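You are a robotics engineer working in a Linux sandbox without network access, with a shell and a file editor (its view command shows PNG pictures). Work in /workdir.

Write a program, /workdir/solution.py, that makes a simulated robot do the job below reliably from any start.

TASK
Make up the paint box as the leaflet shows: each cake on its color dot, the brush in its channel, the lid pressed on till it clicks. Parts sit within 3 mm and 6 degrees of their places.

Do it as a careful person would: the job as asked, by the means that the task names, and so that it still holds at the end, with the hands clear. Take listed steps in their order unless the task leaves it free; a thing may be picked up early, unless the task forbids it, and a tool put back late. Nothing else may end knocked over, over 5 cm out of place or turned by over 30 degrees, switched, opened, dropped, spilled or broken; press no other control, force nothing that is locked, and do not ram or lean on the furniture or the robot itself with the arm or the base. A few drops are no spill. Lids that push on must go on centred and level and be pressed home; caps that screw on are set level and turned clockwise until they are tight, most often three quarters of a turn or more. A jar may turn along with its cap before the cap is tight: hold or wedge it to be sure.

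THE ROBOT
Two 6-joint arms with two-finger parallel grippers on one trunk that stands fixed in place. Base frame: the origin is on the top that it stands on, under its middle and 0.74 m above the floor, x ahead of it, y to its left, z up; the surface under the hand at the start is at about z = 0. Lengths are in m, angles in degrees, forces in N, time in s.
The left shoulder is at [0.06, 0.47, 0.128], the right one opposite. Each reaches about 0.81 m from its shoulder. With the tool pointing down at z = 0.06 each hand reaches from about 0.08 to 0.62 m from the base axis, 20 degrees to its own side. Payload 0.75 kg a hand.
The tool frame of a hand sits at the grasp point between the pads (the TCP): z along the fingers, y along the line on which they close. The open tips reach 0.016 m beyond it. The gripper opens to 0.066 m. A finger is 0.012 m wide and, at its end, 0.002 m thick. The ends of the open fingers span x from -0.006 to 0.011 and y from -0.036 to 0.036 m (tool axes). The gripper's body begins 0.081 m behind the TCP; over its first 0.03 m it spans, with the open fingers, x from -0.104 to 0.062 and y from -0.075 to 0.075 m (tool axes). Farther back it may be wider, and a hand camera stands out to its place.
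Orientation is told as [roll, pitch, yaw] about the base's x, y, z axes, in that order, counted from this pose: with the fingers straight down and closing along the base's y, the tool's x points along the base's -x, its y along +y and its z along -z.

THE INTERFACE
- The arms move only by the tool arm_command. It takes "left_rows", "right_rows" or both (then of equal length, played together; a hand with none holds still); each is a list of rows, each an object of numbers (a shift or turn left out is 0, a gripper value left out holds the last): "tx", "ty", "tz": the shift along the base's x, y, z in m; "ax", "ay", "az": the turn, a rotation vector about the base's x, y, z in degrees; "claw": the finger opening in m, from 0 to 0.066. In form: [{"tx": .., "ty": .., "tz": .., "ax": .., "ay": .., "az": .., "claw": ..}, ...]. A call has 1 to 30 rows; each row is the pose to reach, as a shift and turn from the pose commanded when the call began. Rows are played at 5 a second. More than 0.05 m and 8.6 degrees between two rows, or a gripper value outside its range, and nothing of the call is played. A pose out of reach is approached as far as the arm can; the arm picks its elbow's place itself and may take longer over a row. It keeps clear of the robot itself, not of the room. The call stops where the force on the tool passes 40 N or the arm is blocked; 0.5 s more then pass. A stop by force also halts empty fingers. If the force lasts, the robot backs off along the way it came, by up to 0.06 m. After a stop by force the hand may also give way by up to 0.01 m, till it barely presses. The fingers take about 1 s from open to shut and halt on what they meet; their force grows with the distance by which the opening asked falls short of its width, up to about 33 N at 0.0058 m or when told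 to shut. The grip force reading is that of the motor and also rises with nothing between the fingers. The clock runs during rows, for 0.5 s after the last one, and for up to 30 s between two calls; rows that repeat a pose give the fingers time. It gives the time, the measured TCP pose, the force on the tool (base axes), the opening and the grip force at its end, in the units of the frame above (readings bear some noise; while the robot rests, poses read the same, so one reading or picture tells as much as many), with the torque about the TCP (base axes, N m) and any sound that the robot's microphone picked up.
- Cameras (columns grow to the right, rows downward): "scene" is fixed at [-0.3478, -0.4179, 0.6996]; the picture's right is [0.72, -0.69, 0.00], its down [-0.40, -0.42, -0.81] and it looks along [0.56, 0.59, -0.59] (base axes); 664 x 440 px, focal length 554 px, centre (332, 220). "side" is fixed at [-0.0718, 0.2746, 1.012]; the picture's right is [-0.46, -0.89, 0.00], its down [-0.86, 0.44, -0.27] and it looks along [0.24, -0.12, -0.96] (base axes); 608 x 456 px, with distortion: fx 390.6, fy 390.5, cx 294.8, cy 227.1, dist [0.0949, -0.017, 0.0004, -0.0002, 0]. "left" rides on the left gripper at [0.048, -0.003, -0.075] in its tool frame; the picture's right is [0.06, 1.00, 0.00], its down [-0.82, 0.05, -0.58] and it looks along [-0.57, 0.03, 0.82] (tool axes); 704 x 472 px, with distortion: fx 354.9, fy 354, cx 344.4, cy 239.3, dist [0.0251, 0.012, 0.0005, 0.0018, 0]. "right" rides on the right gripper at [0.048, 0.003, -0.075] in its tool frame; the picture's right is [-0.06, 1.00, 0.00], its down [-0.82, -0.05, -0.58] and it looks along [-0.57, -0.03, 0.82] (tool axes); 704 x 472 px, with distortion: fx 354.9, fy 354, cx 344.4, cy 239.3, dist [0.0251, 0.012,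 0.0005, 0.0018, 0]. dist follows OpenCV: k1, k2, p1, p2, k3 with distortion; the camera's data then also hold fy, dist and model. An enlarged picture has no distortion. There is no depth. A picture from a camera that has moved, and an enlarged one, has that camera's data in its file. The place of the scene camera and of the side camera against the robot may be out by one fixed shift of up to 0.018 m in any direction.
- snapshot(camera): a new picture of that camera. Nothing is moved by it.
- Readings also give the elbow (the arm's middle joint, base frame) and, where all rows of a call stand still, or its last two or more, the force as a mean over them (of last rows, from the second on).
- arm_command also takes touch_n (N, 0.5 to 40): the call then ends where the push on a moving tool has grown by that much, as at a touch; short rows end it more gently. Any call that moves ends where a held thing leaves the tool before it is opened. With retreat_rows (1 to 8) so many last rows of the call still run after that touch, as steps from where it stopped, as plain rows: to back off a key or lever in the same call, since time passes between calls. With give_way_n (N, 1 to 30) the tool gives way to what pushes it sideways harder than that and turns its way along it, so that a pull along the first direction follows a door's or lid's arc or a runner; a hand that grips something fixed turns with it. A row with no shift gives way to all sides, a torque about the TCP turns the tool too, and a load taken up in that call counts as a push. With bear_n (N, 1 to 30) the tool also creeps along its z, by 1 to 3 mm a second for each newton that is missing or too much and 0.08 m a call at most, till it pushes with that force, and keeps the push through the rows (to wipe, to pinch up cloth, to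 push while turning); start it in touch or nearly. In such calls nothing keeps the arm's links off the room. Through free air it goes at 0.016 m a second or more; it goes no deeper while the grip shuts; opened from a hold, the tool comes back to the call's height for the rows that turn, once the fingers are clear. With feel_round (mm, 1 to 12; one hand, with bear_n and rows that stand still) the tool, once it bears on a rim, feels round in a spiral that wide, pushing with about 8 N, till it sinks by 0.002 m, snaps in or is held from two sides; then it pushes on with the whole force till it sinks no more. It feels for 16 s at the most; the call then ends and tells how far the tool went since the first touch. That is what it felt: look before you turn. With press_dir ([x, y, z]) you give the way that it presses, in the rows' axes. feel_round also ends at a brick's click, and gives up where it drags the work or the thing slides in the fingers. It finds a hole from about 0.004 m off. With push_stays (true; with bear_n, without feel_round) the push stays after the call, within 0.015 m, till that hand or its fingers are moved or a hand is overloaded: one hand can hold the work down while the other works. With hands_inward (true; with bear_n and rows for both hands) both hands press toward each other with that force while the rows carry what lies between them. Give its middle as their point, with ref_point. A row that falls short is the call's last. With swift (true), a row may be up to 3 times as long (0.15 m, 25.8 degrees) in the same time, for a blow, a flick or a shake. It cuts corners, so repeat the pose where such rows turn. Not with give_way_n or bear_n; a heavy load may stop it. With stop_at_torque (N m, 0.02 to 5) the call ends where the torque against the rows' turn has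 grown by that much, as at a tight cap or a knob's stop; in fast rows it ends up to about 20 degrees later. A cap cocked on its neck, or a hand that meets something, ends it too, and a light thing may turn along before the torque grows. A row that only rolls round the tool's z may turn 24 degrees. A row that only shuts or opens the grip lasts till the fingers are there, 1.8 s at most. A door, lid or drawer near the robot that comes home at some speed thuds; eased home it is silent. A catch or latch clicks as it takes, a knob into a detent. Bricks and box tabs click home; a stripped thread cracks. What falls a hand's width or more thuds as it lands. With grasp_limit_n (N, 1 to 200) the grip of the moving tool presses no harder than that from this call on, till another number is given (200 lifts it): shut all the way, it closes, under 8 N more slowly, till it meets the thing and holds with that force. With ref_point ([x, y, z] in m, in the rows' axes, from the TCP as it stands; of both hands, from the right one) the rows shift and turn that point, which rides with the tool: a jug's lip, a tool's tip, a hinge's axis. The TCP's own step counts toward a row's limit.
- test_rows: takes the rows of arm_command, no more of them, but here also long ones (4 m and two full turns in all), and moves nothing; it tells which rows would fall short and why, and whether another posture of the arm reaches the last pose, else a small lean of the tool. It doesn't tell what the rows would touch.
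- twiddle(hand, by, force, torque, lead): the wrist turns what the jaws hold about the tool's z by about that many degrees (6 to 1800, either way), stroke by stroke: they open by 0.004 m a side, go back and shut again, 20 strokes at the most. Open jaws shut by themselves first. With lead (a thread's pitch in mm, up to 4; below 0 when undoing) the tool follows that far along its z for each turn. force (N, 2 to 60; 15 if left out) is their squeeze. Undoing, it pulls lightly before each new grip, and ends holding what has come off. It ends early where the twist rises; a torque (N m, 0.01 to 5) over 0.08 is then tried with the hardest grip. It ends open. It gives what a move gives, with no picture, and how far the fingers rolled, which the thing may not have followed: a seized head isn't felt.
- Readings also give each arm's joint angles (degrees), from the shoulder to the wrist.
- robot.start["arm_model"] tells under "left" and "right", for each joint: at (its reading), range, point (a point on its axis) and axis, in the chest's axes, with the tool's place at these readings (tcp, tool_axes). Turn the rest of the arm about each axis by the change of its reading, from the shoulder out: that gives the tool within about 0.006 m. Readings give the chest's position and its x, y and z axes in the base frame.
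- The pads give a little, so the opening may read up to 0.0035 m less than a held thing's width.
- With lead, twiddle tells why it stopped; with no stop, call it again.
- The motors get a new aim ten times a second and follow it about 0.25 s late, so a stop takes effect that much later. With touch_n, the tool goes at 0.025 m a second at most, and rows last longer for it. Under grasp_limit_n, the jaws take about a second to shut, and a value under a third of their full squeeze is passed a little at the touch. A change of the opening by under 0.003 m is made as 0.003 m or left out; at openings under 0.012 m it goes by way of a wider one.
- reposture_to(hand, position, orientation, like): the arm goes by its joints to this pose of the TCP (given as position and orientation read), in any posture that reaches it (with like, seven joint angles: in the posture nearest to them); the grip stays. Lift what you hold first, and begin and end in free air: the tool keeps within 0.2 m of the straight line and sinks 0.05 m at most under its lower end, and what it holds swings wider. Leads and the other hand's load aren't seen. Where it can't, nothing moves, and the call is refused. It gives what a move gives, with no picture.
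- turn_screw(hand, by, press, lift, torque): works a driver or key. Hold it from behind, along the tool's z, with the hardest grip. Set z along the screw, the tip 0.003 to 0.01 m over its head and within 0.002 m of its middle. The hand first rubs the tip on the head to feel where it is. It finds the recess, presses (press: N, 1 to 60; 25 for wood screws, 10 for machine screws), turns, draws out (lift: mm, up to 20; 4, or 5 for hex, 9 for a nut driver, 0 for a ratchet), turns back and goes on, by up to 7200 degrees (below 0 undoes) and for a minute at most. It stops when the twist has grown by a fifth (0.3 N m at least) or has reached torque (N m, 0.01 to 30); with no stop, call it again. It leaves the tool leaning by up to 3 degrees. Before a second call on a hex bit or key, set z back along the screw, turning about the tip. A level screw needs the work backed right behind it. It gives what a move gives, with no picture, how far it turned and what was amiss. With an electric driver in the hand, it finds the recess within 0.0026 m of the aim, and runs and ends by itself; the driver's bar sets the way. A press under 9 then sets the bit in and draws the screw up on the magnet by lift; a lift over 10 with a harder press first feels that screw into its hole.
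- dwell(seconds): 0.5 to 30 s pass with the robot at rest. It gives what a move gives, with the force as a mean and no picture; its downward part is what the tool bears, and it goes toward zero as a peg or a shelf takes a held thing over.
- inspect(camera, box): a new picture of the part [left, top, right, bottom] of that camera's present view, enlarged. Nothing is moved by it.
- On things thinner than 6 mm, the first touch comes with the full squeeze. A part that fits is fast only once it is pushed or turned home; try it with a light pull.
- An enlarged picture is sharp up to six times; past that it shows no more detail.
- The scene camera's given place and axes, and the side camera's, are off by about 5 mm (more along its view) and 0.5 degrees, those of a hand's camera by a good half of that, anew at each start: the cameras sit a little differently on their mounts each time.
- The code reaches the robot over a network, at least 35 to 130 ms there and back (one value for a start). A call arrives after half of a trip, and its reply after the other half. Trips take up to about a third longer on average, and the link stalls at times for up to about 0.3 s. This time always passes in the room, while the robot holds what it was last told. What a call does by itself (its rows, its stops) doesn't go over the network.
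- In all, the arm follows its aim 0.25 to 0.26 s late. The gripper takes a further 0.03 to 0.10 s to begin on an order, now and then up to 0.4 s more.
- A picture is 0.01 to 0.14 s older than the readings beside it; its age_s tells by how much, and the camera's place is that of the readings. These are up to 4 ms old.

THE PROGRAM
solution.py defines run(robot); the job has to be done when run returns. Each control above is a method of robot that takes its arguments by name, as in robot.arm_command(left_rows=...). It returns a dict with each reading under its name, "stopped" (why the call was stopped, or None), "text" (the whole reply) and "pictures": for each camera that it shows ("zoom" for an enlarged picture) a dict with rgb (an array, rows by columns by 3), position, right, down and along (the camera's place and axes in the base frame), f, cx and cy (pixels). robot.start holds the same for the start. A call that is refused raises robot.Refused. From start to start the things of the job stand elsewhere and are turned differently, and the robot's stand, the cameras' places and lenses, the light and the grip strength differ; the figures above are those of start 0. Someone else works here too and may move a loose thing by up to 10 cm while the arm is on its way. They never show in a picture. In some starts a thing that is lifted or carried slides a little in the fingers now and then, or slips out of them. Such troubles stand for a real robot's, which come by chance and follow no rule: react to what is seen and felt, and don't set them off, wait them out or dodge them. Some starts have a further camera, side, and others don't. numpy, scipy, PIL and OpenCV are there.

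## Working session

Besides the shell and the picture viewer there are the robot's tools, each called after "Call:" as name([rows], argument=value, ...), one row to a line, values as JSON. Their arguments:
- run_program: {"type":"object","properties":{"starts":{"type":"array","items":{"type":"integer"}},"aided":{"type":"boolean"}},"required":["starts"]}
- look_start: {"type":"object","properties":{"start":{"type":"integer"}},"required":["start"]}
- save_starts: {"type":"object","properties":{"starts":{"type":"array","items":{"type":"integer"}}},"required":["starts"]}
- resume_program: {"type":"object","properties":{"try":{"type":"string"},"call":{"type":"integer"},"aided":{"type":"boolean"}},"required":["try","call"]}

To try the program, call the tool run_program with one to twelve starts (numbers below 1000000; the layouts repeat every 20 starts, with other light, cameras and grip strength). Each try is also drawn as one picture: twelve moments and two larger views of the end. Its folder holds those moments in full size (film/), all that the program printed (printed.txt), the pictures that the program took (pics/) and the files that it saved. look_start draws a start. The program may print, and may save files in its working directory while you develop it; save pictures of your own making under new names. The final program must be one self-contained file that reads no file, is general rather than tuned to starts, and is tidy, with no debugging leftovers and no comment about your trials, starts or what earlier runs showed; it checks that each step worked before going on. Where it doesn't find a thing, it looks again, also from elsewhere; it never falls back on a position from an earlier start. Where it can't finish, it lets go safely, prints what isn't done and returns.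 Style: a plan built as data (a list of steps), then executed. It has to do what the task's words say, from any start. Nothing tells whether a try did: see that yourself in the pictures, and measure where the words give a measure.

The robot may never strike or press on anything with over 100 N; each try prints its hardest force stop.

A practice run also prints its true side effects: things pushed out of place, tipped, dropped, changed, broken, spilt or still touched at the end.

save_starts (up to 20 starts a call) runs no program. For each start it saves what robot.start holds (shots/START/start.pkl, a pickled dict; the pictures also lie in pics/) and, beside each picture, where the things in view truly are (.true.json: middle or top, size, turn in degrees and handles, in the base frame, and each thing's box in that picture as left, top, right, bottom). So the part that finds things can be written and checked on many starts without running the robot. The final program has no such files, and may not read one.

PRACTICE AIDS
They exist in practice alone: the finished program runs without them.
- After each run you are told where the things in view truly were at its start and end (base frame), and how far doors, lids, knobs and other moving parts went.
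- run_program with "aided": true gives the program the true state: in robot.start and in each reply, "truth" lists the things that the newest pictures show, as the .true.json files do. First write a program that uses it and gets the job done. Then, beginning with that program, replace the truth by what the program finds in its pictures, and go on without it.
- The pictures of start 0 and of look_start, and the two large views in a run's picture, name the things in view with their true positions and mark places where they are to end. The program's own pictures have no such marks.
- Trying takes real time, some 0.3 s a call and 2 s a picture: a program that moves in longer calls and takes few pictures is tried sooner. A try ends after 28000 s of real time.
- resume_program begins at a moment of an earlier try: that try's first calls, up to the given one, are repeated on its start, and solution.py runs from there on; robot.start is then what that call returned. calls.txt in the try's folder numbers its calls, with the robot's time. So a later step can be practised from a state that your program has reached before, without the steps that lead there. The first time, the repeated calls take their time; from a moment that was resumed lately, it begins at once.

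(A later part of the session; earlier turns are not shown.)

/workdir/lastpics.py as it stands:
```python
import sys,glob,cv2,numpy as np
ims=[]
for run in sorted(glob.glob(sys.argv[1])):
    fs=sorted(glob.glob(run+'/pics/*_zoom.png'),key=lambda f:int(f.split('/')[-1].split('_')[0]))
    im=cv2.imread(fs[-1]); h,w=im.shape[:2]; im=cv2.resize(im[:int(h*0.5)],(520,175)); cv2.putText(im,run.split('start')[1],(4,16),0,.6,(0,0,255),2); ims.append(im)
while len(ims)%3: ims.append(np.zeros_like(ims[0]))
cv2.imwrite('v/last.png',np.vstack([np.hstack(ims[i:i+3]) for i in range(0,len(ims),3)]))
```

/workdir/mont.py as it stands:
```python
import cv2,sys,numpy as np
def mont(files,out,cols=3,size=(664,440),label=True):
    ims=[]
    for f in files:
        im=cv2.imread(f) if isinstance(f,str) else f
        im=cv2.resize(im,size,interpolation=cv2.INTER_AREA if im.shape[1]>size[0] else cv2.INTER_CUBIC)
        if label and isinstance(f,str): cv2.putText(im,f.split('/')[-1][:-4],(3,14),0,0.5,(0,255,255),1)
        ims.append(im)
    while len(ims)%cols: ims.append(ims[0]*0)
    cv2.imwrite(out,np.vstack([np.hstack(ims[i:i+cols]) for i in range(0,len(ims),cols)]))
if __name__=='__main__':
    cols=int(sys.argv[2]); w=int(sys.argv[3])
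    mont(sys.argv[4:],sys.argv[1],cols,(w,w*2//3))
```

View /workdir/v/last.png

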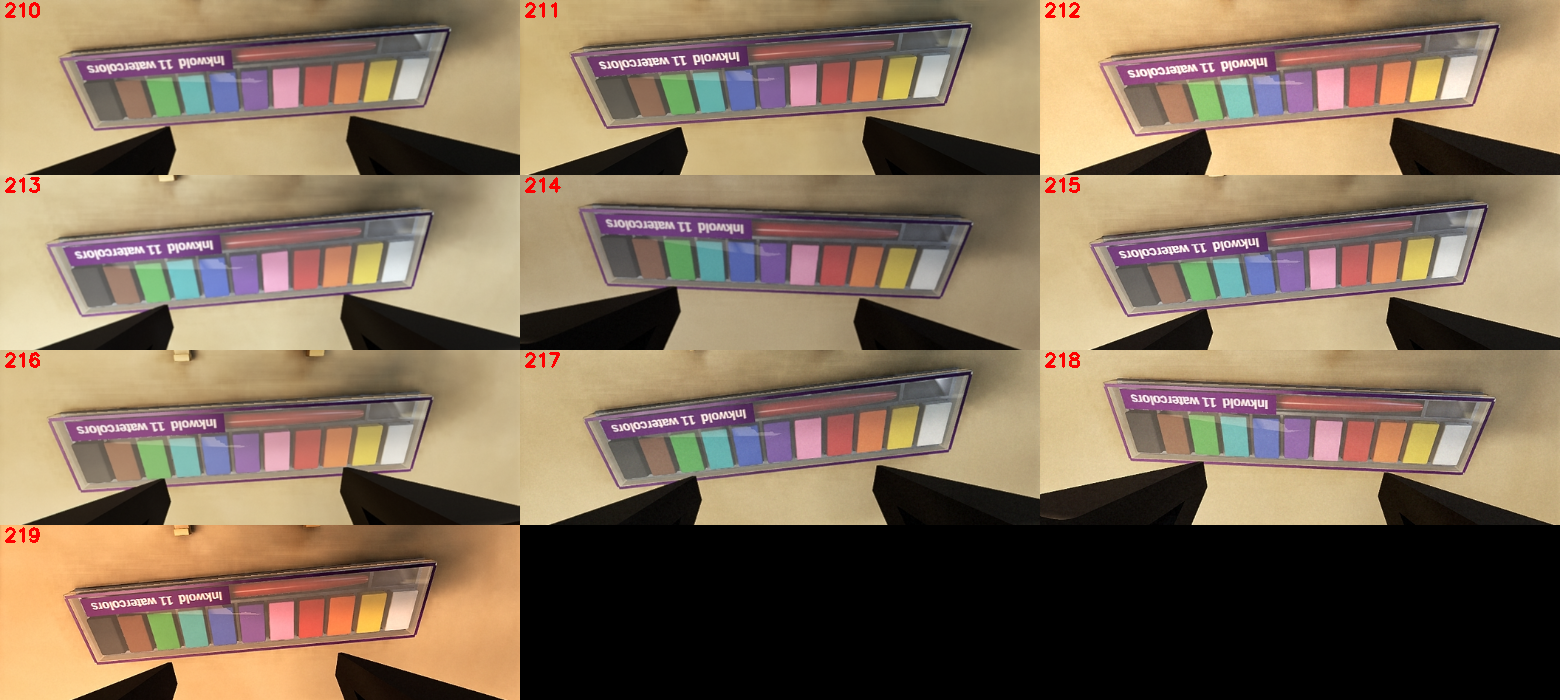

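Call:
run_program(starts=[220,221,222,223,224,225,226,227,228,229])

```text
start 220: the program ran to its end; ended at 963 s after 844 calls; force stops 0; side effects: none; picture: runs/043_start220/film.png
truly, at the start (base frame, m): paint cake middle [0.091, 0.337, 0.007], turned -145.0 degrees; paint cake middle [0.27, -0.166, 0.016], turned 0.0 degrees; paint cake middle [0.278, 0.285, 0.016], turned 56.0 degrees; paint cake middle [0.405, -0.244, 0.011], turned -31.0 degrees; paint cake middle [0.401, -0.189, 0.016], turned 3.0 degrees; paint cake middle [0.2, 0.255, 0.016], turned -142.0 degrees; paint cake middle [0.281, -0.243, 0.011], turned -53.0 degrees; paint cake middle [0.362, 0.26, 0.016], turned -86.0 degrees; paint cake middle [0.242, -0.116, 0.016], turned 61.0 degrees; paint cake middle [0.384, 0.383, 0.007], turned -98.0 degrees; paint cake middle [0.397, 0.306, 0.016], turned 51.0 degrees; paint brush middle [0.202, 0.07, 0.022], turned -90.0 degrees; paint case lid middle [0.363, 0.07, 0.018], turned -90.0 degrees; paint box leaflet middle [0.572, 0.179, 0.133], turned -99.0 degrees; paint kit board middle [0.297, 0.07, 0.011], turned -90.0 degrees; paint case middle [0.272, 0.07, 0.013], turned -90.0 degrees
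truly, at the end (base frame, m): paint cake middle [0.276, 0.197, 0.019], turned 91.0 degrees; paint cake middle [0.276, 0.173, 0.019], turned -89.0 degrees; paint cake middle [0.276, 0.149, 0.019], turned -89.0 degrees; paint cake middle [0.276, 0.125, 0.019], turned -89.0 degrees; paint cake middle [0.277, 0.1, 0.019], turned 91.0 degrees; paint cake middle [0.277, 0.077, 0.019], turned 91.0 degrees; paint cake middle [0.277, 0.052, 0.019], turned 91.0 degrees; paint cake middle [0.277, 0.029, 0.019], turned -89.0 degrees; paint cake middle [0.278, 0.004, 0.019], turned 91.0 degrees; paint cake middle [0.278, -0.02, 0.019], turned 91.0 degrees; paint cake middle [0.278, -0.044, 0.019], turned -89.0 degrees; paint brush middle [0.253, 0.075, 0.017], turned -89.0 degrees; paint case lid middle [0.27, 0.076, 0.021], turned -89.0 degrees; day cup middle [0.21, -0.397, 0.015], turned -90.0 degrees; day cup middle [0.28, -0.375, 0.015], turned -90.0 degrees; day cup middle [0.21, -0.324, 0.015], turned -90.0 degrees
Done: the cakes and the brush are in, and the lid has clicked shut.

start 221: the program ran to its end; ended at 1046 s after 866 calls; force stops 0; side effects: none; picture: runs/043_start221/film.png
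truly, at the start (base frame, m): paint cake middle [0.197, 0.262, 0.016], turned -52.0 degrees; paint cake middle [0.335, -0.226, 0.016], turned 145.0 degrees; paint cake middle [0.273, 0.189, 0.016], turned 162.0 degrees; paint cake middle [0.36, -0.345, 0.011], turned 148.0 degrees; paint cake middle [0.256, -0.239, 0.016], turned -27.0 degrees; paint cake middle [0.215, 0.153, 0.016], turned 132.0 degrees; paint cake middle [0.17, -0.18, 0.007], turned 143.0 degrees; paint cake middle [0.353, 0.15, 0.016], turned -44.0 degrees; paint cake middle [0.288, -0.297, 0.016], turned 177.0 degrees; paint cake middle [0.308, 0.267, 0.016], turned 107.0 degrees; paint cake middle [0.406, 0.218, 0.016], turned -132.0 degrees; paint brush middle [0.202, -0.03, 0.022], turned -90.0 degrees; paint case lid middle [0.363, -0.03, 0.018], turned -90.0 degrees; paint case middle [0.272, -0.03, 0.013], turned -90.0 degrees; paint kit board middle [0.297, -0.03, 0.011], turned -90.0 degrees; paint box leaflet middle [0.571, -0.104, 0.133], turned -101.0 degrees
truly, at the end (base frame, m): paint cake middle [0.275, 0.087, 0.019], turned -89.0 degrees; paint cake middle [0.275, 0.063, 0.019], turned 91.0 degrees; paint cake middle [0.275, 0.039, 0.019], turned 91.0 degrees; paint cake middle [0.276, 0.015, 0.019], turned -89.0 degrees; paint cake middle [0.276, -0.009, 0.019], turned 91.0 degrees; paint cake middle [0.276, -0.033, 0.019], turned -89.0 degrees; paint cake middle [0.277, -0.057, 0.019], turned -89.0 degrees; paint cake middle [0.277, -0.081, 0.019], turned 91.0 degrees; paint cake middle [0.278, -0.105, 0.019], turned -88.0 degrees; paint cake middle [0.278, -0.129, 0.019], turned -89.0 degrees; paint cake middle [0.278, -0.153, 0.019], turned 91.0 degrees; paint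 brush middle [0.253, -0.034, 0.017], turned -89.0 degrees; paint case lid middle [0.27, -0.033, 0.021], turned -89.0 degrees; day cup middle [0.28, -0.403, 0.015], turned -90.0 degrees; day cup middle [0.21, -0.424, 0.015], turned -90.0 degrees; timer battery middle [0.36, -0.417, 0.029], turned -90.0 degrees
Done: the cakes and the brush are in, and the lid has clicked shut.

start 222: the program ran to its end; ended at 945 s after 778 calls; force stops 0; side effects: none; picture: runs/043_start222/film.png
truly, at the start (base frame, m): paint cake middle [0.268, 0.348, 0.007], turned 148.0 degrees; paint cake middle [0.216, -0.242, 0.016], turned 11.0 degrees; paint cake middle [0.316, 0.187, 0.016], turned -174.0 degrees; paint cake middle [0.274, -0.31, 0.016], turned -149.0 degrees; paint cake middle [0.388, -0.3, 0.016], turned 145.0 degrees; paint cake middle [0.201, 0.178, 0.016], turned -48.0 degrees; paint cake middle [0.172, -0.295, 0.01], turned 21.0 degrees; paint cake middle [0.417, 0.258, 0.012], turned -92.0 degrees; paint cake middle [0.343, -0.282, 0.016], turned 155.0 degrees; paint cake middle [0.355, 0.155, 0.016], turned 175.0 degrees; paint cake middle [0.347, 0.287, 0.007], turned 120.0 degrees; paint brush middle [0.202, -0.03, 0.022], turned -90.0 degrees; paint case lid middle [0.363, -0.03, 0.018], turned -90.0 degrees; paint case middle [0.272, -0.03, 0.013], turned -90.0 degrees; paint kit board middle [0.297, -0.03, 0.011], turned -90.0 degrees; paint box leaflet middle [0.567, -0.111, 0.133], turned -103.0 degrees
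truly, at the end (base frame, m): paint cake middle [0.279, 0.083, 0.019], turned 90.0 degrees; paint cake middle [0.279, 0.059, 0.019], turned -90.0 degrees; paint cake middle [0.279, 0.035, 0.019], turned 90.0 degrees; paint cake middle [0.279, 0.011, 0.019], turned -90.0 degrees; paint cake middle [0.279, -0.013, 0.019], turned 90.0 degrees; paint cake middle [0.279, -0.037, 0.019], turned 90.0 degrees; paint cake middle [0.279, -0.061, 0.019], turned 90.0 degrees; paint cake middle [0.279, -0.084, 0.019], turned -90.0 degrees; paint cake middle [0.279, -0.109, 0.019], turned -90.0 degrees; paint cake middle [0.279, -0.133, 0.019], turned -90.0 degrees; paint cake middle [0.279, -0.157, 0.019], turned 90.0 degrees; paint brush middle [0.254, -0.037, 0.017], turned -90.0 degrees; paint case lid middle [0.272, -0.037, 0.021], turned -90.0 degrees; day cup middle [0.21, -0.424, 0.015], turned -90.0 degrees; day cup middle [0.28, -0.403, 0.015], turned -90.0 degrees; timer battery middle [0.36, -0.417, 0.029], turned -90.0 degrees
Done: the cakes and the brush are in, and the lid has clicked shut.

start 223: the program ran to its end; ended at 993 s after 788 calls; force stops 0; side effects: none; picture: runs/043_start223/film.png
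truly, at the start (base frame, m): paint cake middle [0.194, 0.274, 0.014], turned -177.0 degrees; paint cake middle [0.227, -0.233, 0.016], turned 126.0 degrees; paint cake middle [0.299, 0.22, 0.016], turned -177.0 degrees; paint cake middle [0.425, -0.265, 0.007], turned -12.0 degrees; paint cake middle [0.328, -0.269, 0.016], turned 43.0 degrees; paint cake middle [0.191, 0.18, 0.016], turned -114.0 degrees; paint cake middle [0.281, -0.316, 0.016], turned 103.0 degrees; paint cake middle [0.42, 0.222, 0.007], turned -3.0 degrees; paint cake middle [0.353, -0.224, 0.016], turned 74.0 degrees; paint cake middle [0.199, 0.122, 0.016], turned -159.0 degrees; paint cake middle [0.244, 0.152, 0.016], turned 102.0 degrees; paint brush middle [0.202, -0.03, 0.022], turned -90.0 degrees; paint case lid middle [0.363, -0.03, 0.018], turned -90.0 degrees; paint kit board middle [0.297, -0.03, 0.011], turned -90.0 degrees; paint case middle [0.272, -0.03, 0.013], turned -90.0 degrees; paint box leaflet middle [0.558, 0.01, 0.133], turned -94.0 degrees
truly, at the end (base frame, m): paint cake middle [0.275, 0.089, 0.019], turned 91.0 degrees; paint cake middle [0.275, 0.065, 0.019], turned 90.0 degrees; paint cake middle [0.276, 0.041, 0.019], turned 91.0 degrees; paint cake middle [0.276, 0.017, 0.019], turned 91.0 degrees; paint cake middle [0.276, -0.008, 0.019], turned 90.0 degrees; paint cake middle [0.276, -0.031, 0.019], turned -89.0 degrees; paint cake middle [0.277, -0.055, 0.019], turned -89.0 degrees; paint cake middle [0.277, -0.079, 0.019], turned -90.0 degrees; paint cake middle [0.277, -0.103, 0.019], turned 91.0 degrees; paint cake middle [0.277, -0.127, 0.019], turned -90.0 degrees; paint cake middle [0.278, -0.151, 0.019], turned -90.0 degrees; paint brush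 middle [0.253, -0.031, 0.017], turned -89.0 degrees; paint case lid middle [0.269, -0.031, 0.021], turned -89.0 degrees; day cup middle [0.21, -0.424, 0.015], turned -90.0 degrees; day cup middle [0.28, -0.403, 0.015], turned -90.0 degrees; timer battery middle [0.36, -0.417, 0.029], turned -90.0 degrees
Done: the cakes and the brush are in, and the lid has clicked shut.

start 224: the program ran to its end; ended at 1128 s after 932 calls; force stops 0; side effects: none; picture: runs/043_start224/film.png
truly, at the start (base frame, m): paint cake middle [0.247, 0.368, 0.016], turned -146.0 degrees; paint cake middle [0.392, -0.173, 0.016], turned 1.0 degrees; paint cake middle [0.306, 0.387, 0.007], turned 67.0 degrees; paint cake middle [0.239, -0.245, 0.007], turned 84.0 degrees; paint cake middle [0.182, -0.081, 0.013], turned 90.0 degrees; paint cake middle [0.298, 0.237, 0.016], turned 180.0 degrees; paint cake middle [0.176, -0.209, 0.012], turned -149.0 degrees; paint cake middle [0.353, 0.269, 0.016], turned -120.0 degrees; paint cake middle [0.294, -0.162, 0.016], turned -44.0 degrees; paint cake middle [0.193, 0.217, 0.016], turned 46.0 degrees; paint cake middle [0.288, 0.283, 0.016], turned -71.0 degrees; paint brush middle [0.202, 0.07, 0.022], turned -90.0 degrees; paint case lid middle [0.363, 0.07, 0.018], turned -90.0 degrees; paint box leaflet middle [0.524, 0.135, 0.133], turned -90.0 degrees; paint case middle [0.272, 0.07, 0.013], turned -90.0 degrees; paint kit board middle [0.297, 0.07, 0.011], turned -90.0 degrees
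truly, at the end (base frame, m): paint cake middle [0.276, 0.193, 0.019], turned 90.0 degrees; paint cake middle [0.276, 0.169, 0.019], turned 90.0 degrees; paint cake middle [0.276, 0.145, 0.019], turned -90.0 degrees; paint cake middle [0.276, 0.121, 0.019], turned -90.0 degrees; paint cake middle [0.276, 0.097, 0.019], turned -90.0 degrees; paint cake middle [0.277, 0.073, 0.019], turned 90.0 degrees; paint cake middle [0.277, 0.049, 0.019], turned 90.0 degrees; paint cake middle [0.277, 0.025, 0.019], turned 90.0 degrees; paint cake middle [0.277, 0.001, 0.019], turned 90.0 degrees; paint cake middle [0.277, -0.023, 0.019], turned 90.0 degrees; paint cake middle [0.277, -0.047, 0.019], turned -90.0 degrees; paint brush middle [0.252, 0.073, 0.017], turned -89.0 degrees; paint case lid middle [0.27, 0.073, 0.021], turned -90.0 degrees; day cup middle [0.21, -0.397, 0.015], turned -90.0 degrees; day cup middle [0.28, -0.375, 0.015], turned -90.0 degrees; day cup middle [0.21, -0.324, 0.015], turned -90.0 degrees
Trying to put the brown cake on its dot: the brown cake wasn't at its place any more
Done: the cakes and the brush are in, and the lid has clicked shut.

start 225: the program ran to its end; ended at 1016 s after 916 calls; force stops 0; side effects: none; picture: runs/043_start225/film.png
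truly, at the start (base frame, m): paint cake middle [0.25, 0.247, 0.016], turned -138.0 degrees; paint cake middle [0.194, -0.158, 0.016], turned -122.0 degrees; paint cake middle [0.416, 0.27, 0.012], turned -46.0 degrees; paint cake middle [0.33, -0.22, 0.016], turned -150.0 degrees; paint cake middle [0.295, -0.274, 0.016], turned 24.0 degrees; paint cake middle [0.363, 0.189, 0.016], turned 97.0 degrees; paint cake middle [0.23, -0.335, 0.014], turned 19.0 degrees; paint cake middle [0.346, 0.285, 0.01], turned -110.0 degrees; paint cake middle [0.397, -0.336, 0.013], turned -27.0 degrees; paint cake middle [0.244, 0.173, 0.016], turned 163.0 degrees; paint cake middle [0.173, 0.187, 0.011], turned 98.0 degrees; paint brush middle [0.202, -0.03, 0.022], turned -90.0 degrees; paint case lid middle [0.363, -0.03, 0.018], turned -90.0 degrees; paint case middle [0.272, -0.03, 0.013], turned -90.0 degrees; paint kit board middle [0.297, -0.03, 0.011], turned -90.0 degrees; paint box leaflet middle [0.575, -0.023, 0.133], turned -95.0 degrees
truly, at the end (base frame, m): paint cake middle [0.276, 0.091, 0.019], turned 91.0 degrees; paint cake middle [0.276, 0.067, 0.019], turned 91.0 degrees; paint cake middle [0.276, 0.043, 0.019], turned 91.0 degrees; paint cake middle [0.277, 0.019, 0.019], turned 91.0 degrees; paint cake middle [0.277, -0.005, 0.019], turned 91.0 degrees; paint cake middle [0.278, -0.03, 0.019], turned -89.0 degrees; paint cake middle [0.278, -0.054, 0.019], turned -89.0 degrees; paint cake middle [0.279, -0.077, 0.019], turned 91.0 degrees; paint cake middle [0.279, -0.102, 0.019], turned 91.0 degrees; paint cake middle [0.279, -0.125, 0.019], turned -89.0 degrees; paint cake middle [0.28, -0.149, 0.019], turned -89.0 degrees; paint brush middle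 [0.253, -0.03, 0.017], turned -89.0 degrees; paint case lid middle [0.271, -0.03, 0.021], turned -89.0 degrees; day cup middle [0.21, -0.424, 0.015], turned -90.0 degrees; day cup middle [0.28, -0.403, 0.015], turned -90.0 degrees; day cup middle [0.28, -0.475, 0.015], turned -90.0 degrees
Trying to put the green cake on its dot: the right hand was stopped: stopped in row 5 (right hand): the held thing left the tool; the commanded pose is now the measured one
Trying to put the green cake on its dot: the green cake wasn't at its place any more
Done: the cakes and the brush are in, and the lid has clicked shut.

start 226: the program ran to its end; ended at 987 s after 854 calls; force stops 0; side effects: none; picture: runs/043_start226/film.png
truly, at the start (base frame, m): paint cake middle [0.188, 0.23, 0.016], turned 169.0 degrees; paint cake middle [0.418, -0.282, 0.012], turned 124.0 degrees; paint cake middle [0.359, 0.183, 0.016], turned -100.0 degrees; paint cake middle [0.353, -0.346, 0.011], turned 127.0 degrees; paint cake middle [0.257, -0.257, 0.016], turned 7.0 degrees; paint cake middle [0.191, 0.16, 0.016], turned 92.0 degrees; paint cake middle [0.265, -0.338, 0.012], turned 126.0 degrees; paint cake middle [0.406, 0.211, 0.016], turned -176.0 degrees; paint cake middle [0.182, -0.301, 0.014], turned 31.0 degrees; paint cake middle [0.294, 0.263, 0.016], turned -151.0 degrees; paint cake middle [0.372, 0.274, 0.014], turned 140.0 degrees; paint brush middle [0.202, -0.03, 0.022], turned -90.0 degrees; paint case lid middle [0.364, -0.011, 0.018], turned -96.0 degrees; paint box leaflet middle [0.565, 0.086, 0.133], turned -84.0 degrees; paint case middle [0.272, -0.03, 0.013], turned -90.0 degrees; paint kit board middle [0.297, -0.03, 0.011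], turned -90.0 degrees
truly, at the end (base frame, m): paint cake middle [0.275, 0.082, 0.019], turned 91.0 degrees; paint cake middle [0.275, 0.058, 0.019], turned -89.0 degrees; paint cake middle [0.275, 0.034, 0.019], turned 91.0 degrees; paint cake middle [0.275, 0.01, 0.019], turned -89.0 degrees; paint cake middle [0.276, -0.014, 0.019], turned 91.0 degrees; paint cake middle [0.276, -0.038, 0.019], turned -89.0 degrees; paint cake middle [0.277, -0.062, 0.019], turned 91.0 degrees; paint cake middle [0.277, -0.086, 0.019], turned 91.0 degrees; paint cake middle [0.277, -0.11, 0.019], turned 91.0 degrees; paint cake middle [0.278, -0.134, 0.019], turned -89.0 degrees; paint cake middle [0.278, -0.158, 0.019], turned 91.0 degrees; paint brush middle [0.252, -0.039, 0.017], turned -89.0 degrees; paint case lid middle [0.269, -0.038, 0.021], turned -89.0 degrees; day cup middle [0.28, -0.403, 0.015], turned -90.0 degrees; timer battery middle [0.36, -0.417, 0.029], turned -90.0 degrees; day cup middle [0.21, -0.424, 0.015], turned -90.0 degrees
Done: the cakes and the brush are in, and the lid has clicked shut.

start 227: the program ran to its end; ended at 997 s after 870 calls; force stops 0; side effects: none; picture: runs/043_start227/film.png
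truly, at the start (base frame, m): paint cake middle [0.198, 0.314, 0.016], turned 153.0 degrees; paint cake middle [0.362, -0.17, 0.016], turned -89.0 degrees; paint cake middle [0.381, 0.252, 0.016], turned 59.0 degrees; paint cake middle [0.214, -0.138, 0.016], turned 16.0 degrees; paint cake middle [0.246, -0.236, 0.016], turned -119.0 degrees; paint cake middle [0.292, 0.27, 0.016], turned -87.0 degrees; paint cake middle [0.276, -0.289, 0.012], turned -18.0 degrees; paint cake middle [0.286, 0.337, 0.01], turned 179.0 degrees; paint cake middle [0.188, -0.294, 0.011], turned 118.0 degrees; paint cake middle [0.3, 0.208, 0.016], turned 121.0 degrees; paint cake middle [0.211, 0.172, 0.016], turned 74.0 degrees; paint brush middle [0.202, 0.02, 0.022], turned -90.0 degrees; paint case lid middle [0.363, 0.02, 0.018], turned -90.0 degrees; paint case middle [0.272, 0.02, 0.013], turned -90.0 degrees; paint kit board middle [0.297, 0.02, 0.011], turned -90.0 degrees; paint box leaflet middle [0.547, 0.022, 0.133], turned -96.0 degrees
truly, at the end (base frame, m): paint cake middle [0.277, 0.139, 0.019], turned 91.0 degrees; paint cake middle [0.277, 0.115, 0.019], turned -89.0 degrees; paint cake middle [0.278, 0.091, 0.019], turned 91.0 degrees; paint cake middle [0.278, 0.066, 0.019], turned -90.0 degrees; paint cake middle [0.278, 0.042, 0.019], turned 91.0 degrees; paint cake middle [0.279, 0.018, 0.019], turned -90.0 degrees; paint cake middle [0.279, -0.006, 0.019], turned -90.0 degrees; paint cake middle [0.279, -0.03, 0.019], turned 91.0 degrees; paint cake middle [0.279, -0.054, 0.019], turned -89.0 degrees; paint cake middle [0.279, -0.078, 0.019], turned -89.0 degrees; paint cake middle [0.28, -0.102, 0.019], turned 91.0 degrees; paint brush middle [0.255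, 0.018, 0.017], turned -89.0 degrees; paint case lid middle [0.272, 0.018, 0.021], turned -89.0 degrees; day cup middle [0.21, -0.374, 0.015], turned -90.0 degrees; day cup middle [0.28, -0.353, 0.015], turned -90.0 degrees; day cup middle [0.28, -0.425, 0.015], turned -90.0 degrees
Done: the cakes and the brush are in, and the lid has clicked shut.

start 228: the program ran to its end; ended at 1051 s after 888 calls; force stops 0; side effects: none; picture: runs/043_start228/film.png
truly, at the start (base frame, m): paint cake middle [0.129, 0.288, 0.007], turned 150.0 degrees; paint cake middle [0.179, -0.165, 0.013], turned -135.0 degrees; paint cake middle [0.173, 0.092, 0.01], turned -21.0 degrees; paint cake middle [0.25, -0.304, 0.016], turned 86.0 degrees; paint cake middle [0.185, -0.347, 0.01], turned 109.0 degrees; paint cake middle [0.287, 0.248, 0.016], turned 74.0 degrees; paint cake middle [0.385, -0.32, 0.016], turned -113.0 degrees; paint cake middle [0.218, 0.162, 0.016], turned -121.0 degrees; paint cake middle [0.276, -0.258, 0.016], turned -26.0 degrees; paint cake middle [0.398, 0.266, 0.016], turned 166.0 degrees; paint cake middle [0.402, 0.202, 0.016], turned -96.0 degrees; paint brush middle [0.202, -0.03, 0.022], turned -90.0 degrees; paint case lid middle [0.363, -0.03, 0.018], turned -90.0 degrees; paint kit board middle [0.297, -0.03, 0.011], turned -90.0 degrees; paint case middle [0.272, -0.03, 0.013], turned -90.0 degrees; timer battery middle [0.36, -0.417, 0.029], turned -90.0 degrees
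truly, at the end (base frame, m): paint cake middle [0.276, 0.09, 0.019], turned 91.0 degrees; paint cake middle [0.277, 0.066, 0.019], turned 90.0 degrees; paint cake middle [0.277, 0.042, 0.019], turned -89.0 degrees; paint cake middle [0.277, 0.018, 0.019], turned -89.0 degrees; paint cake middle [0.278, -0.006, 0.019], turned -89.0 degrees; paint cake middle [0.278, -0.03, 0.019], turned 91.0 degrees; paint cake middle [0.279, -0.054, 0.019], turned 91.0 degrees; paint cake middle [0.279, -0.078, 0.019], turned -89.0 degrees; paint cake middle [0.279, -0.102, 0.019], turned 90.0 degrees; paint cake middle [0.279, -0.126, 0.019], turned 91.0 degrees; paint cake middle [0.279, -0.15, 0.019], turned 91.0 degrees; paint brush middle [0.253, -0.031, 0.017], turned -89.0 degrees; paint case lid middle [0.271, -0.03, 0.021], turned -89.0 degrees; day cup middle [0.21, -0.424, 0.015], turned -90.0 degrees; day cup middle [0.28, -0.403, 0.015], turned -90.0 degrees; day cup middle [0.28, -0.475, 0.015], turned -90.0 degrees
Trying to put the white cake on its dot: the white cake wasn't at its place any more
Done: the cakes and the brush are in, and the lid has clicked shut.

start 229: the program ran to its end; ended at 917 s after 813 calls; force stops 0; side effects: none; picture: runs/043_start229/film.png
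truly, at the start (base frame, m): paint cake middle [0.192, 0.345, 0.007], turned -141.0 degrees; paint cake middle [0.176, -0.332, 0.01], turned -170.0 degrees; paint cake middle [0.272, 0.187, 0.016], turned -89.0 degrees; paint cake middle [0.227, -0.276, 0.016], turned -147.0 degrees; paint cake middle [0.219, -0.182, 0.016], turned -180.0 degrees; paint cake middle [0.309, 0.229, 0.016], turned -60.0 degrees; paint cake middle [0.173, -0.048, 0.007], turned -179.0 degrees; paint cake middle [0.356, 0.174, 0.016], turned -96.0 degrees; paint cake middle [0.305, -0.296, 0.016], turned 162.0 degrees; paint cake middle [0.195, 0.106, 0.016], turned 22.0 degrees; paint cake middle [0.414, 0.207, 0.013], turned 146.0 degrees; paint brush middle [0.202, -0.03, 0.022], turned -90.0 degrees; paint case lid middle [0.363, -0.03, 0.018], turned -90.0 degrees; paint case middle [0.272, -0.03, 0.013], turned -90.0 degrees; paint kit board middle [0.297, -0.03, 0.011], turned -90.0 degrees; paint box leaflet middle [0.553, -0.119, 0.133], turned -98.0 degrees
truly, at the end (base frame, m): paint cake middle [0.275, 0.087, 0.019], turned -89.0 degrees; paint cake middle [0.275, 0.063, 0.019], turned -89.0 degrees; paint cake middle [0.276, 0.039, 0.019], turned -89.0 degrees; paint cake middle [0.276, 0.015, 0.019], turned 91.0 degrees; paint cake middle [0.276, -0.009, 0.019], turned -89.0 degrees; paint cake middle [0.277, -0.033, 0.019], turned 92.0 degrees; paint cake middle [0.277, -0.057, 0.019], turned -89.0 degrees; paint cake middle [0.277, -0.081, 0.019], turned -89.0 degrees; paint cake middle [0.278, -0.105, 0.019], turned -89.0 degrees; paint cake middle [0.278, -0.129, 0.019], turned 91.0 degrees; paint cake middle [0.279, -0.153, 0.019], turned 91.0 degrees;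 paint brush middle [0.252, -0.033, 0.017], turned -89.0 degrees; paint case lid middle [0.27, -0.033, 0.021], turned -89.0 degrees; day cup middle [0.21, -0.424, 0.015], turned -90.0 degrees; day cup middle [0.28, -0.403, 0.015], turned -90.0 degrees; timer battery middle [0.36, -0.417, 0.029], turned -90.0 degrees
Done: the cakes and the brush are in, and the lid has clicked shut.
```

```bash
cd /workdir && python3 lastpics.py 'runs/043_*' && cmp solution.py old/final_042.py && cmp solution.py runs/043_start229/solution.py && echo same; grep -n -i -E "say\(|truth|open\(|pickle|imwrite|imread|sleep|debug|todo|start [0-9]|trial|run [0-9]" solution.py | head; grep -n "print(" solution.py; grep -n -E "#" solution.py | grep -v -E "# -{10}" | cut -c1-170 | sed -n 1,80p; python3 -m pyflakes solution.py 2>/dev/null | head
```

```text
same
2080:            print(f"Trying to {step.what}: {trouble}")
2093:            print("Not done:", "; ".join(dict.fromkeys(left.what for left in PLAN[number:-1] or [step])))
2095:    print("Done: the cakes and the brush are in, and the lid has clicked shut.")
117:DARKER = (-0.58, -0.58, -0.58)      # how the colour changes going outward over an edge
122:# Outline of a finger as the camera sees it: x, distance outward from the pad, z (tip frame).
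147:        self.ratios = ratios                            # colours count by their ratios, as under shade
248:        if edges.ratios:                                # ratios draw an edge toward its dark side
310:USED = [0, 1, 3, 4, 5, 6]                               # the six joints among the seven readings
311:TIP = frame((3.45, 0.0, 16.3))                          # middle between the fingertips, from the TCP
312:PLAY = np.array([0.19, 1.0, 0.42, 0.09, 0.2, 0.13])     # half of each joint's friction dead band
315:SWING = 75.6                                            # how far the first joint may turn toward the trunk
316:REACH = 565.0                                           # from a shoulder, with the fingers pointing down
341:        self.highest = np.r_[SWING + 6, highest[1:]]    # poses are planned with a margin to these
349:        self.mount = inv(self.home @ TIP) @ camera_pose(picture)        # the camera in the tip frame
350:        self.balance = np.ones(3)                       # the gains that undo the camera's colour cast
351:        self.offsets = np.zeros(len(OFFSET_SPREAD))     # joint zeros, sag, and the hand's seat
354:        self.aim = self.rest.copy()                     # the joint angles that were last asked for
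355:        self.lead = np.zeros(6)                         # aim less reading, midway in the dead band
358:        self.clicked = False                            # set by a click heard during a move
360:    # -- kinematics
434:    # -- readings
464:    # -- moves
615:TINTS = {                                   # hue from and to, saturation from and to
628:GREY = np.array([1.03, 1.0, 0.96])          # in warm room light
629:BOARD = 9.0                                 # height of the board's top
630:# The case's frame lies under its middle, with x across it toward the wells and y toward white.
821:# A cake's frame has x along its length, y across it and z through its thickness.
836:        self.pose, self.merit = None, 0.0                # of the cake, once it has been fitted
839:        self.doubt = 0.1 if colour == "white" else 0.6   # the price of leaving out shaded faces
886:        if not areas or len(areas) < 3 and blob.area > 1.2 * max(areas):    # a shadow's edge may be the sharpest
1062:# The brush's frame lies in its middle, with y toward the end of the handle.
1063:HANDLE = np.array([[-53.0, 4.5], [48.0, 4.5], [88.0, 2.4], [91.0, 1.0]])        # y and radius
1066:# The lid's frame lies in the middle of its top, with the label toward -x and -y.
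1122:    for height in (26.0, 34.0, 42.0, 18.0):             # on the board, leaning on the cakes, on them, on the table
1243:            if half > 7:                                # a standing cake can also be taken by its top
1264:# How the kit is laid out on its board: this tells where to look first and what to keep clear of.
1268:AREA = np.array([*itertools.product(range(-240, 181, 20), range(-440, 441, 20), [5.0])])    # where cakes may lie
1276:        self.active = None          # the arm that is at work
1277:        self.held = None            # the name of the part in its fingers, and its pose in the tip frame
1279:        self.parts = {}             # brush and lid: their poses
1280:        self.cakes = {}             # the loose cakes' poses, by colour
1281:        self.sightings = {}         # the patches in which they were last seen
1282:        self.misread = []           # colours and places that turned out not to be cakes
1283:        self.misses = collections.Counter()     # by colour and arm: the tries since a cake was last lifted
1284:        self.doubts = []            # places where a cake met something as it was set down
1285:        self.filled = {}            # the seated cakes' poses in the case, by colour
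1286:        self.shut = False           # whether the lid has clicked
1288:        self.open_views = {}        # for each arm, a whole picture with the fingers open
1290:    # -- the room
1366:    # -- the case, the brush and the lid
1429:    # -- looking for cakes
1542:            tilt = turn(np.array([14 * y, -9 * x, 0]) / (1 + abs(x * y)))       # flat, or caught on a wall
1560:CARRY = 52.0            # height of the fingertips while a part is carried
1561:SQUEEZE = 25            # N
1562:TILT = (12.0, 8.0)      # of a cake as it goes into its well: about its length and about its width
1563:INSET = 2.6             # of its low corner from the well's walls
1795:    for colour in sorted(COLOURS, key=lambda colour: -heights.get(colour, 0)):     # one may lie on another
1803:FINGER_ENDS = np.array([*itertools.product((-5, 5), (-8.5, 8.5), [0])])     # as they let go of the brush
1905:LID_PROUD = 1.2         # how much higher it lies till it is pressed home
1907:LID_TILT = (4.0, 1.0)   # as it goes on: about its length and about its width
1908:OUTSET = 2.2            # of its low corner from the case's walls
2055:# The cakes go in from both ends toward the middle.  One that fails is tried again when all are checked.
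```

View /workdir/v/last.png

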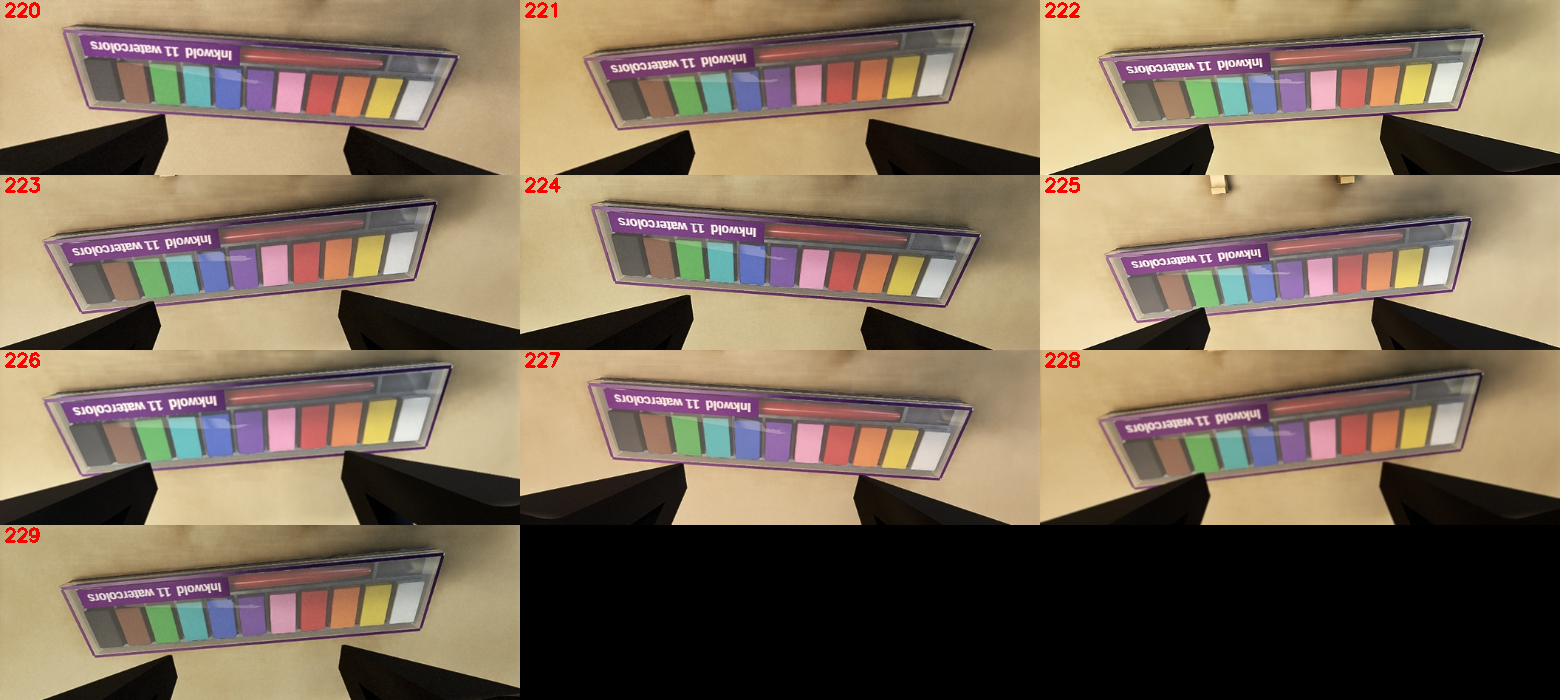

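```bash
cd /workdir && python3 - <<'EOF'
import glob
from mont import mont
fs=sorted(glob.glob('runs/042_start218/pics/*_zoom.png'),key=lambda f:int(f.split('/')[-1].split('_')[0]))
print(len(fs)); mont(fs[-34:-10],'v/m218.png',6,(260,174))
EOF
```

```text
154
```

View /workdir/v/m218.png

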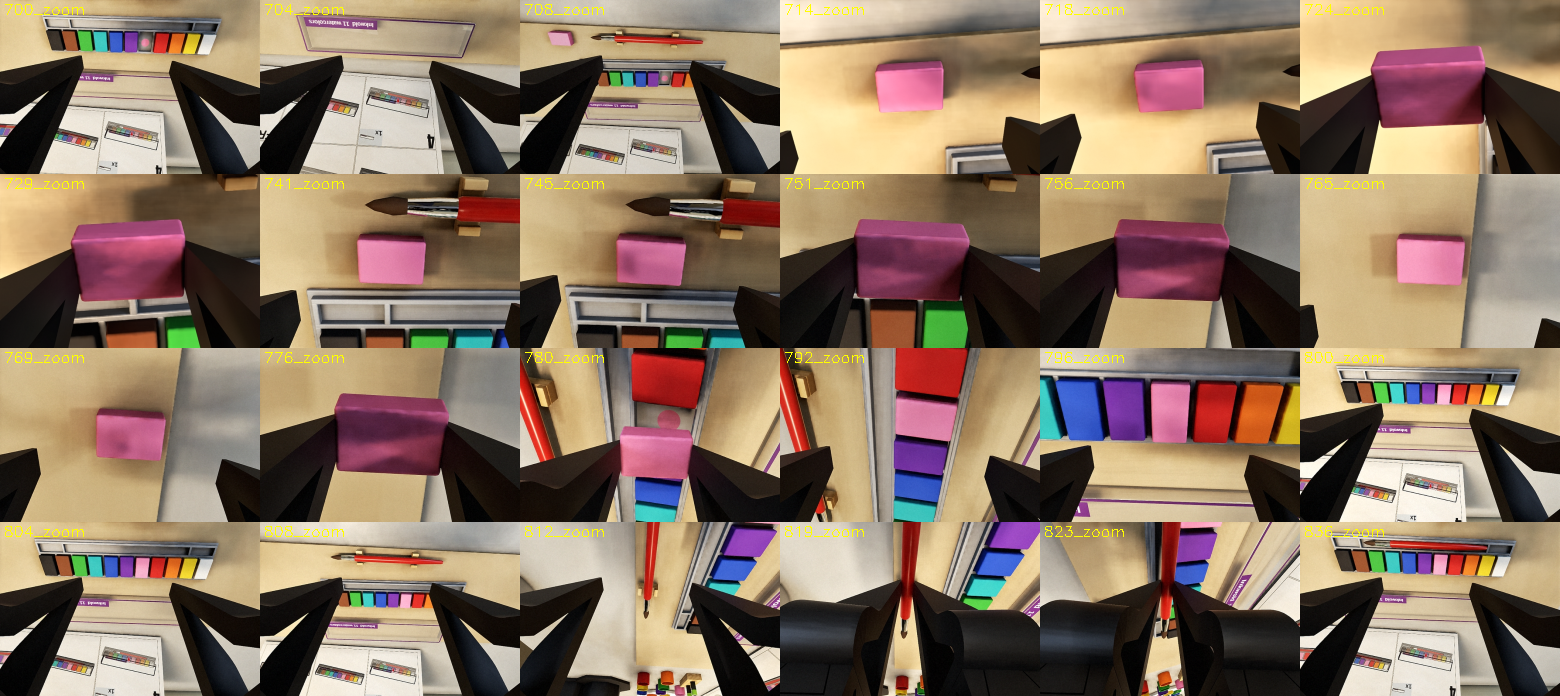

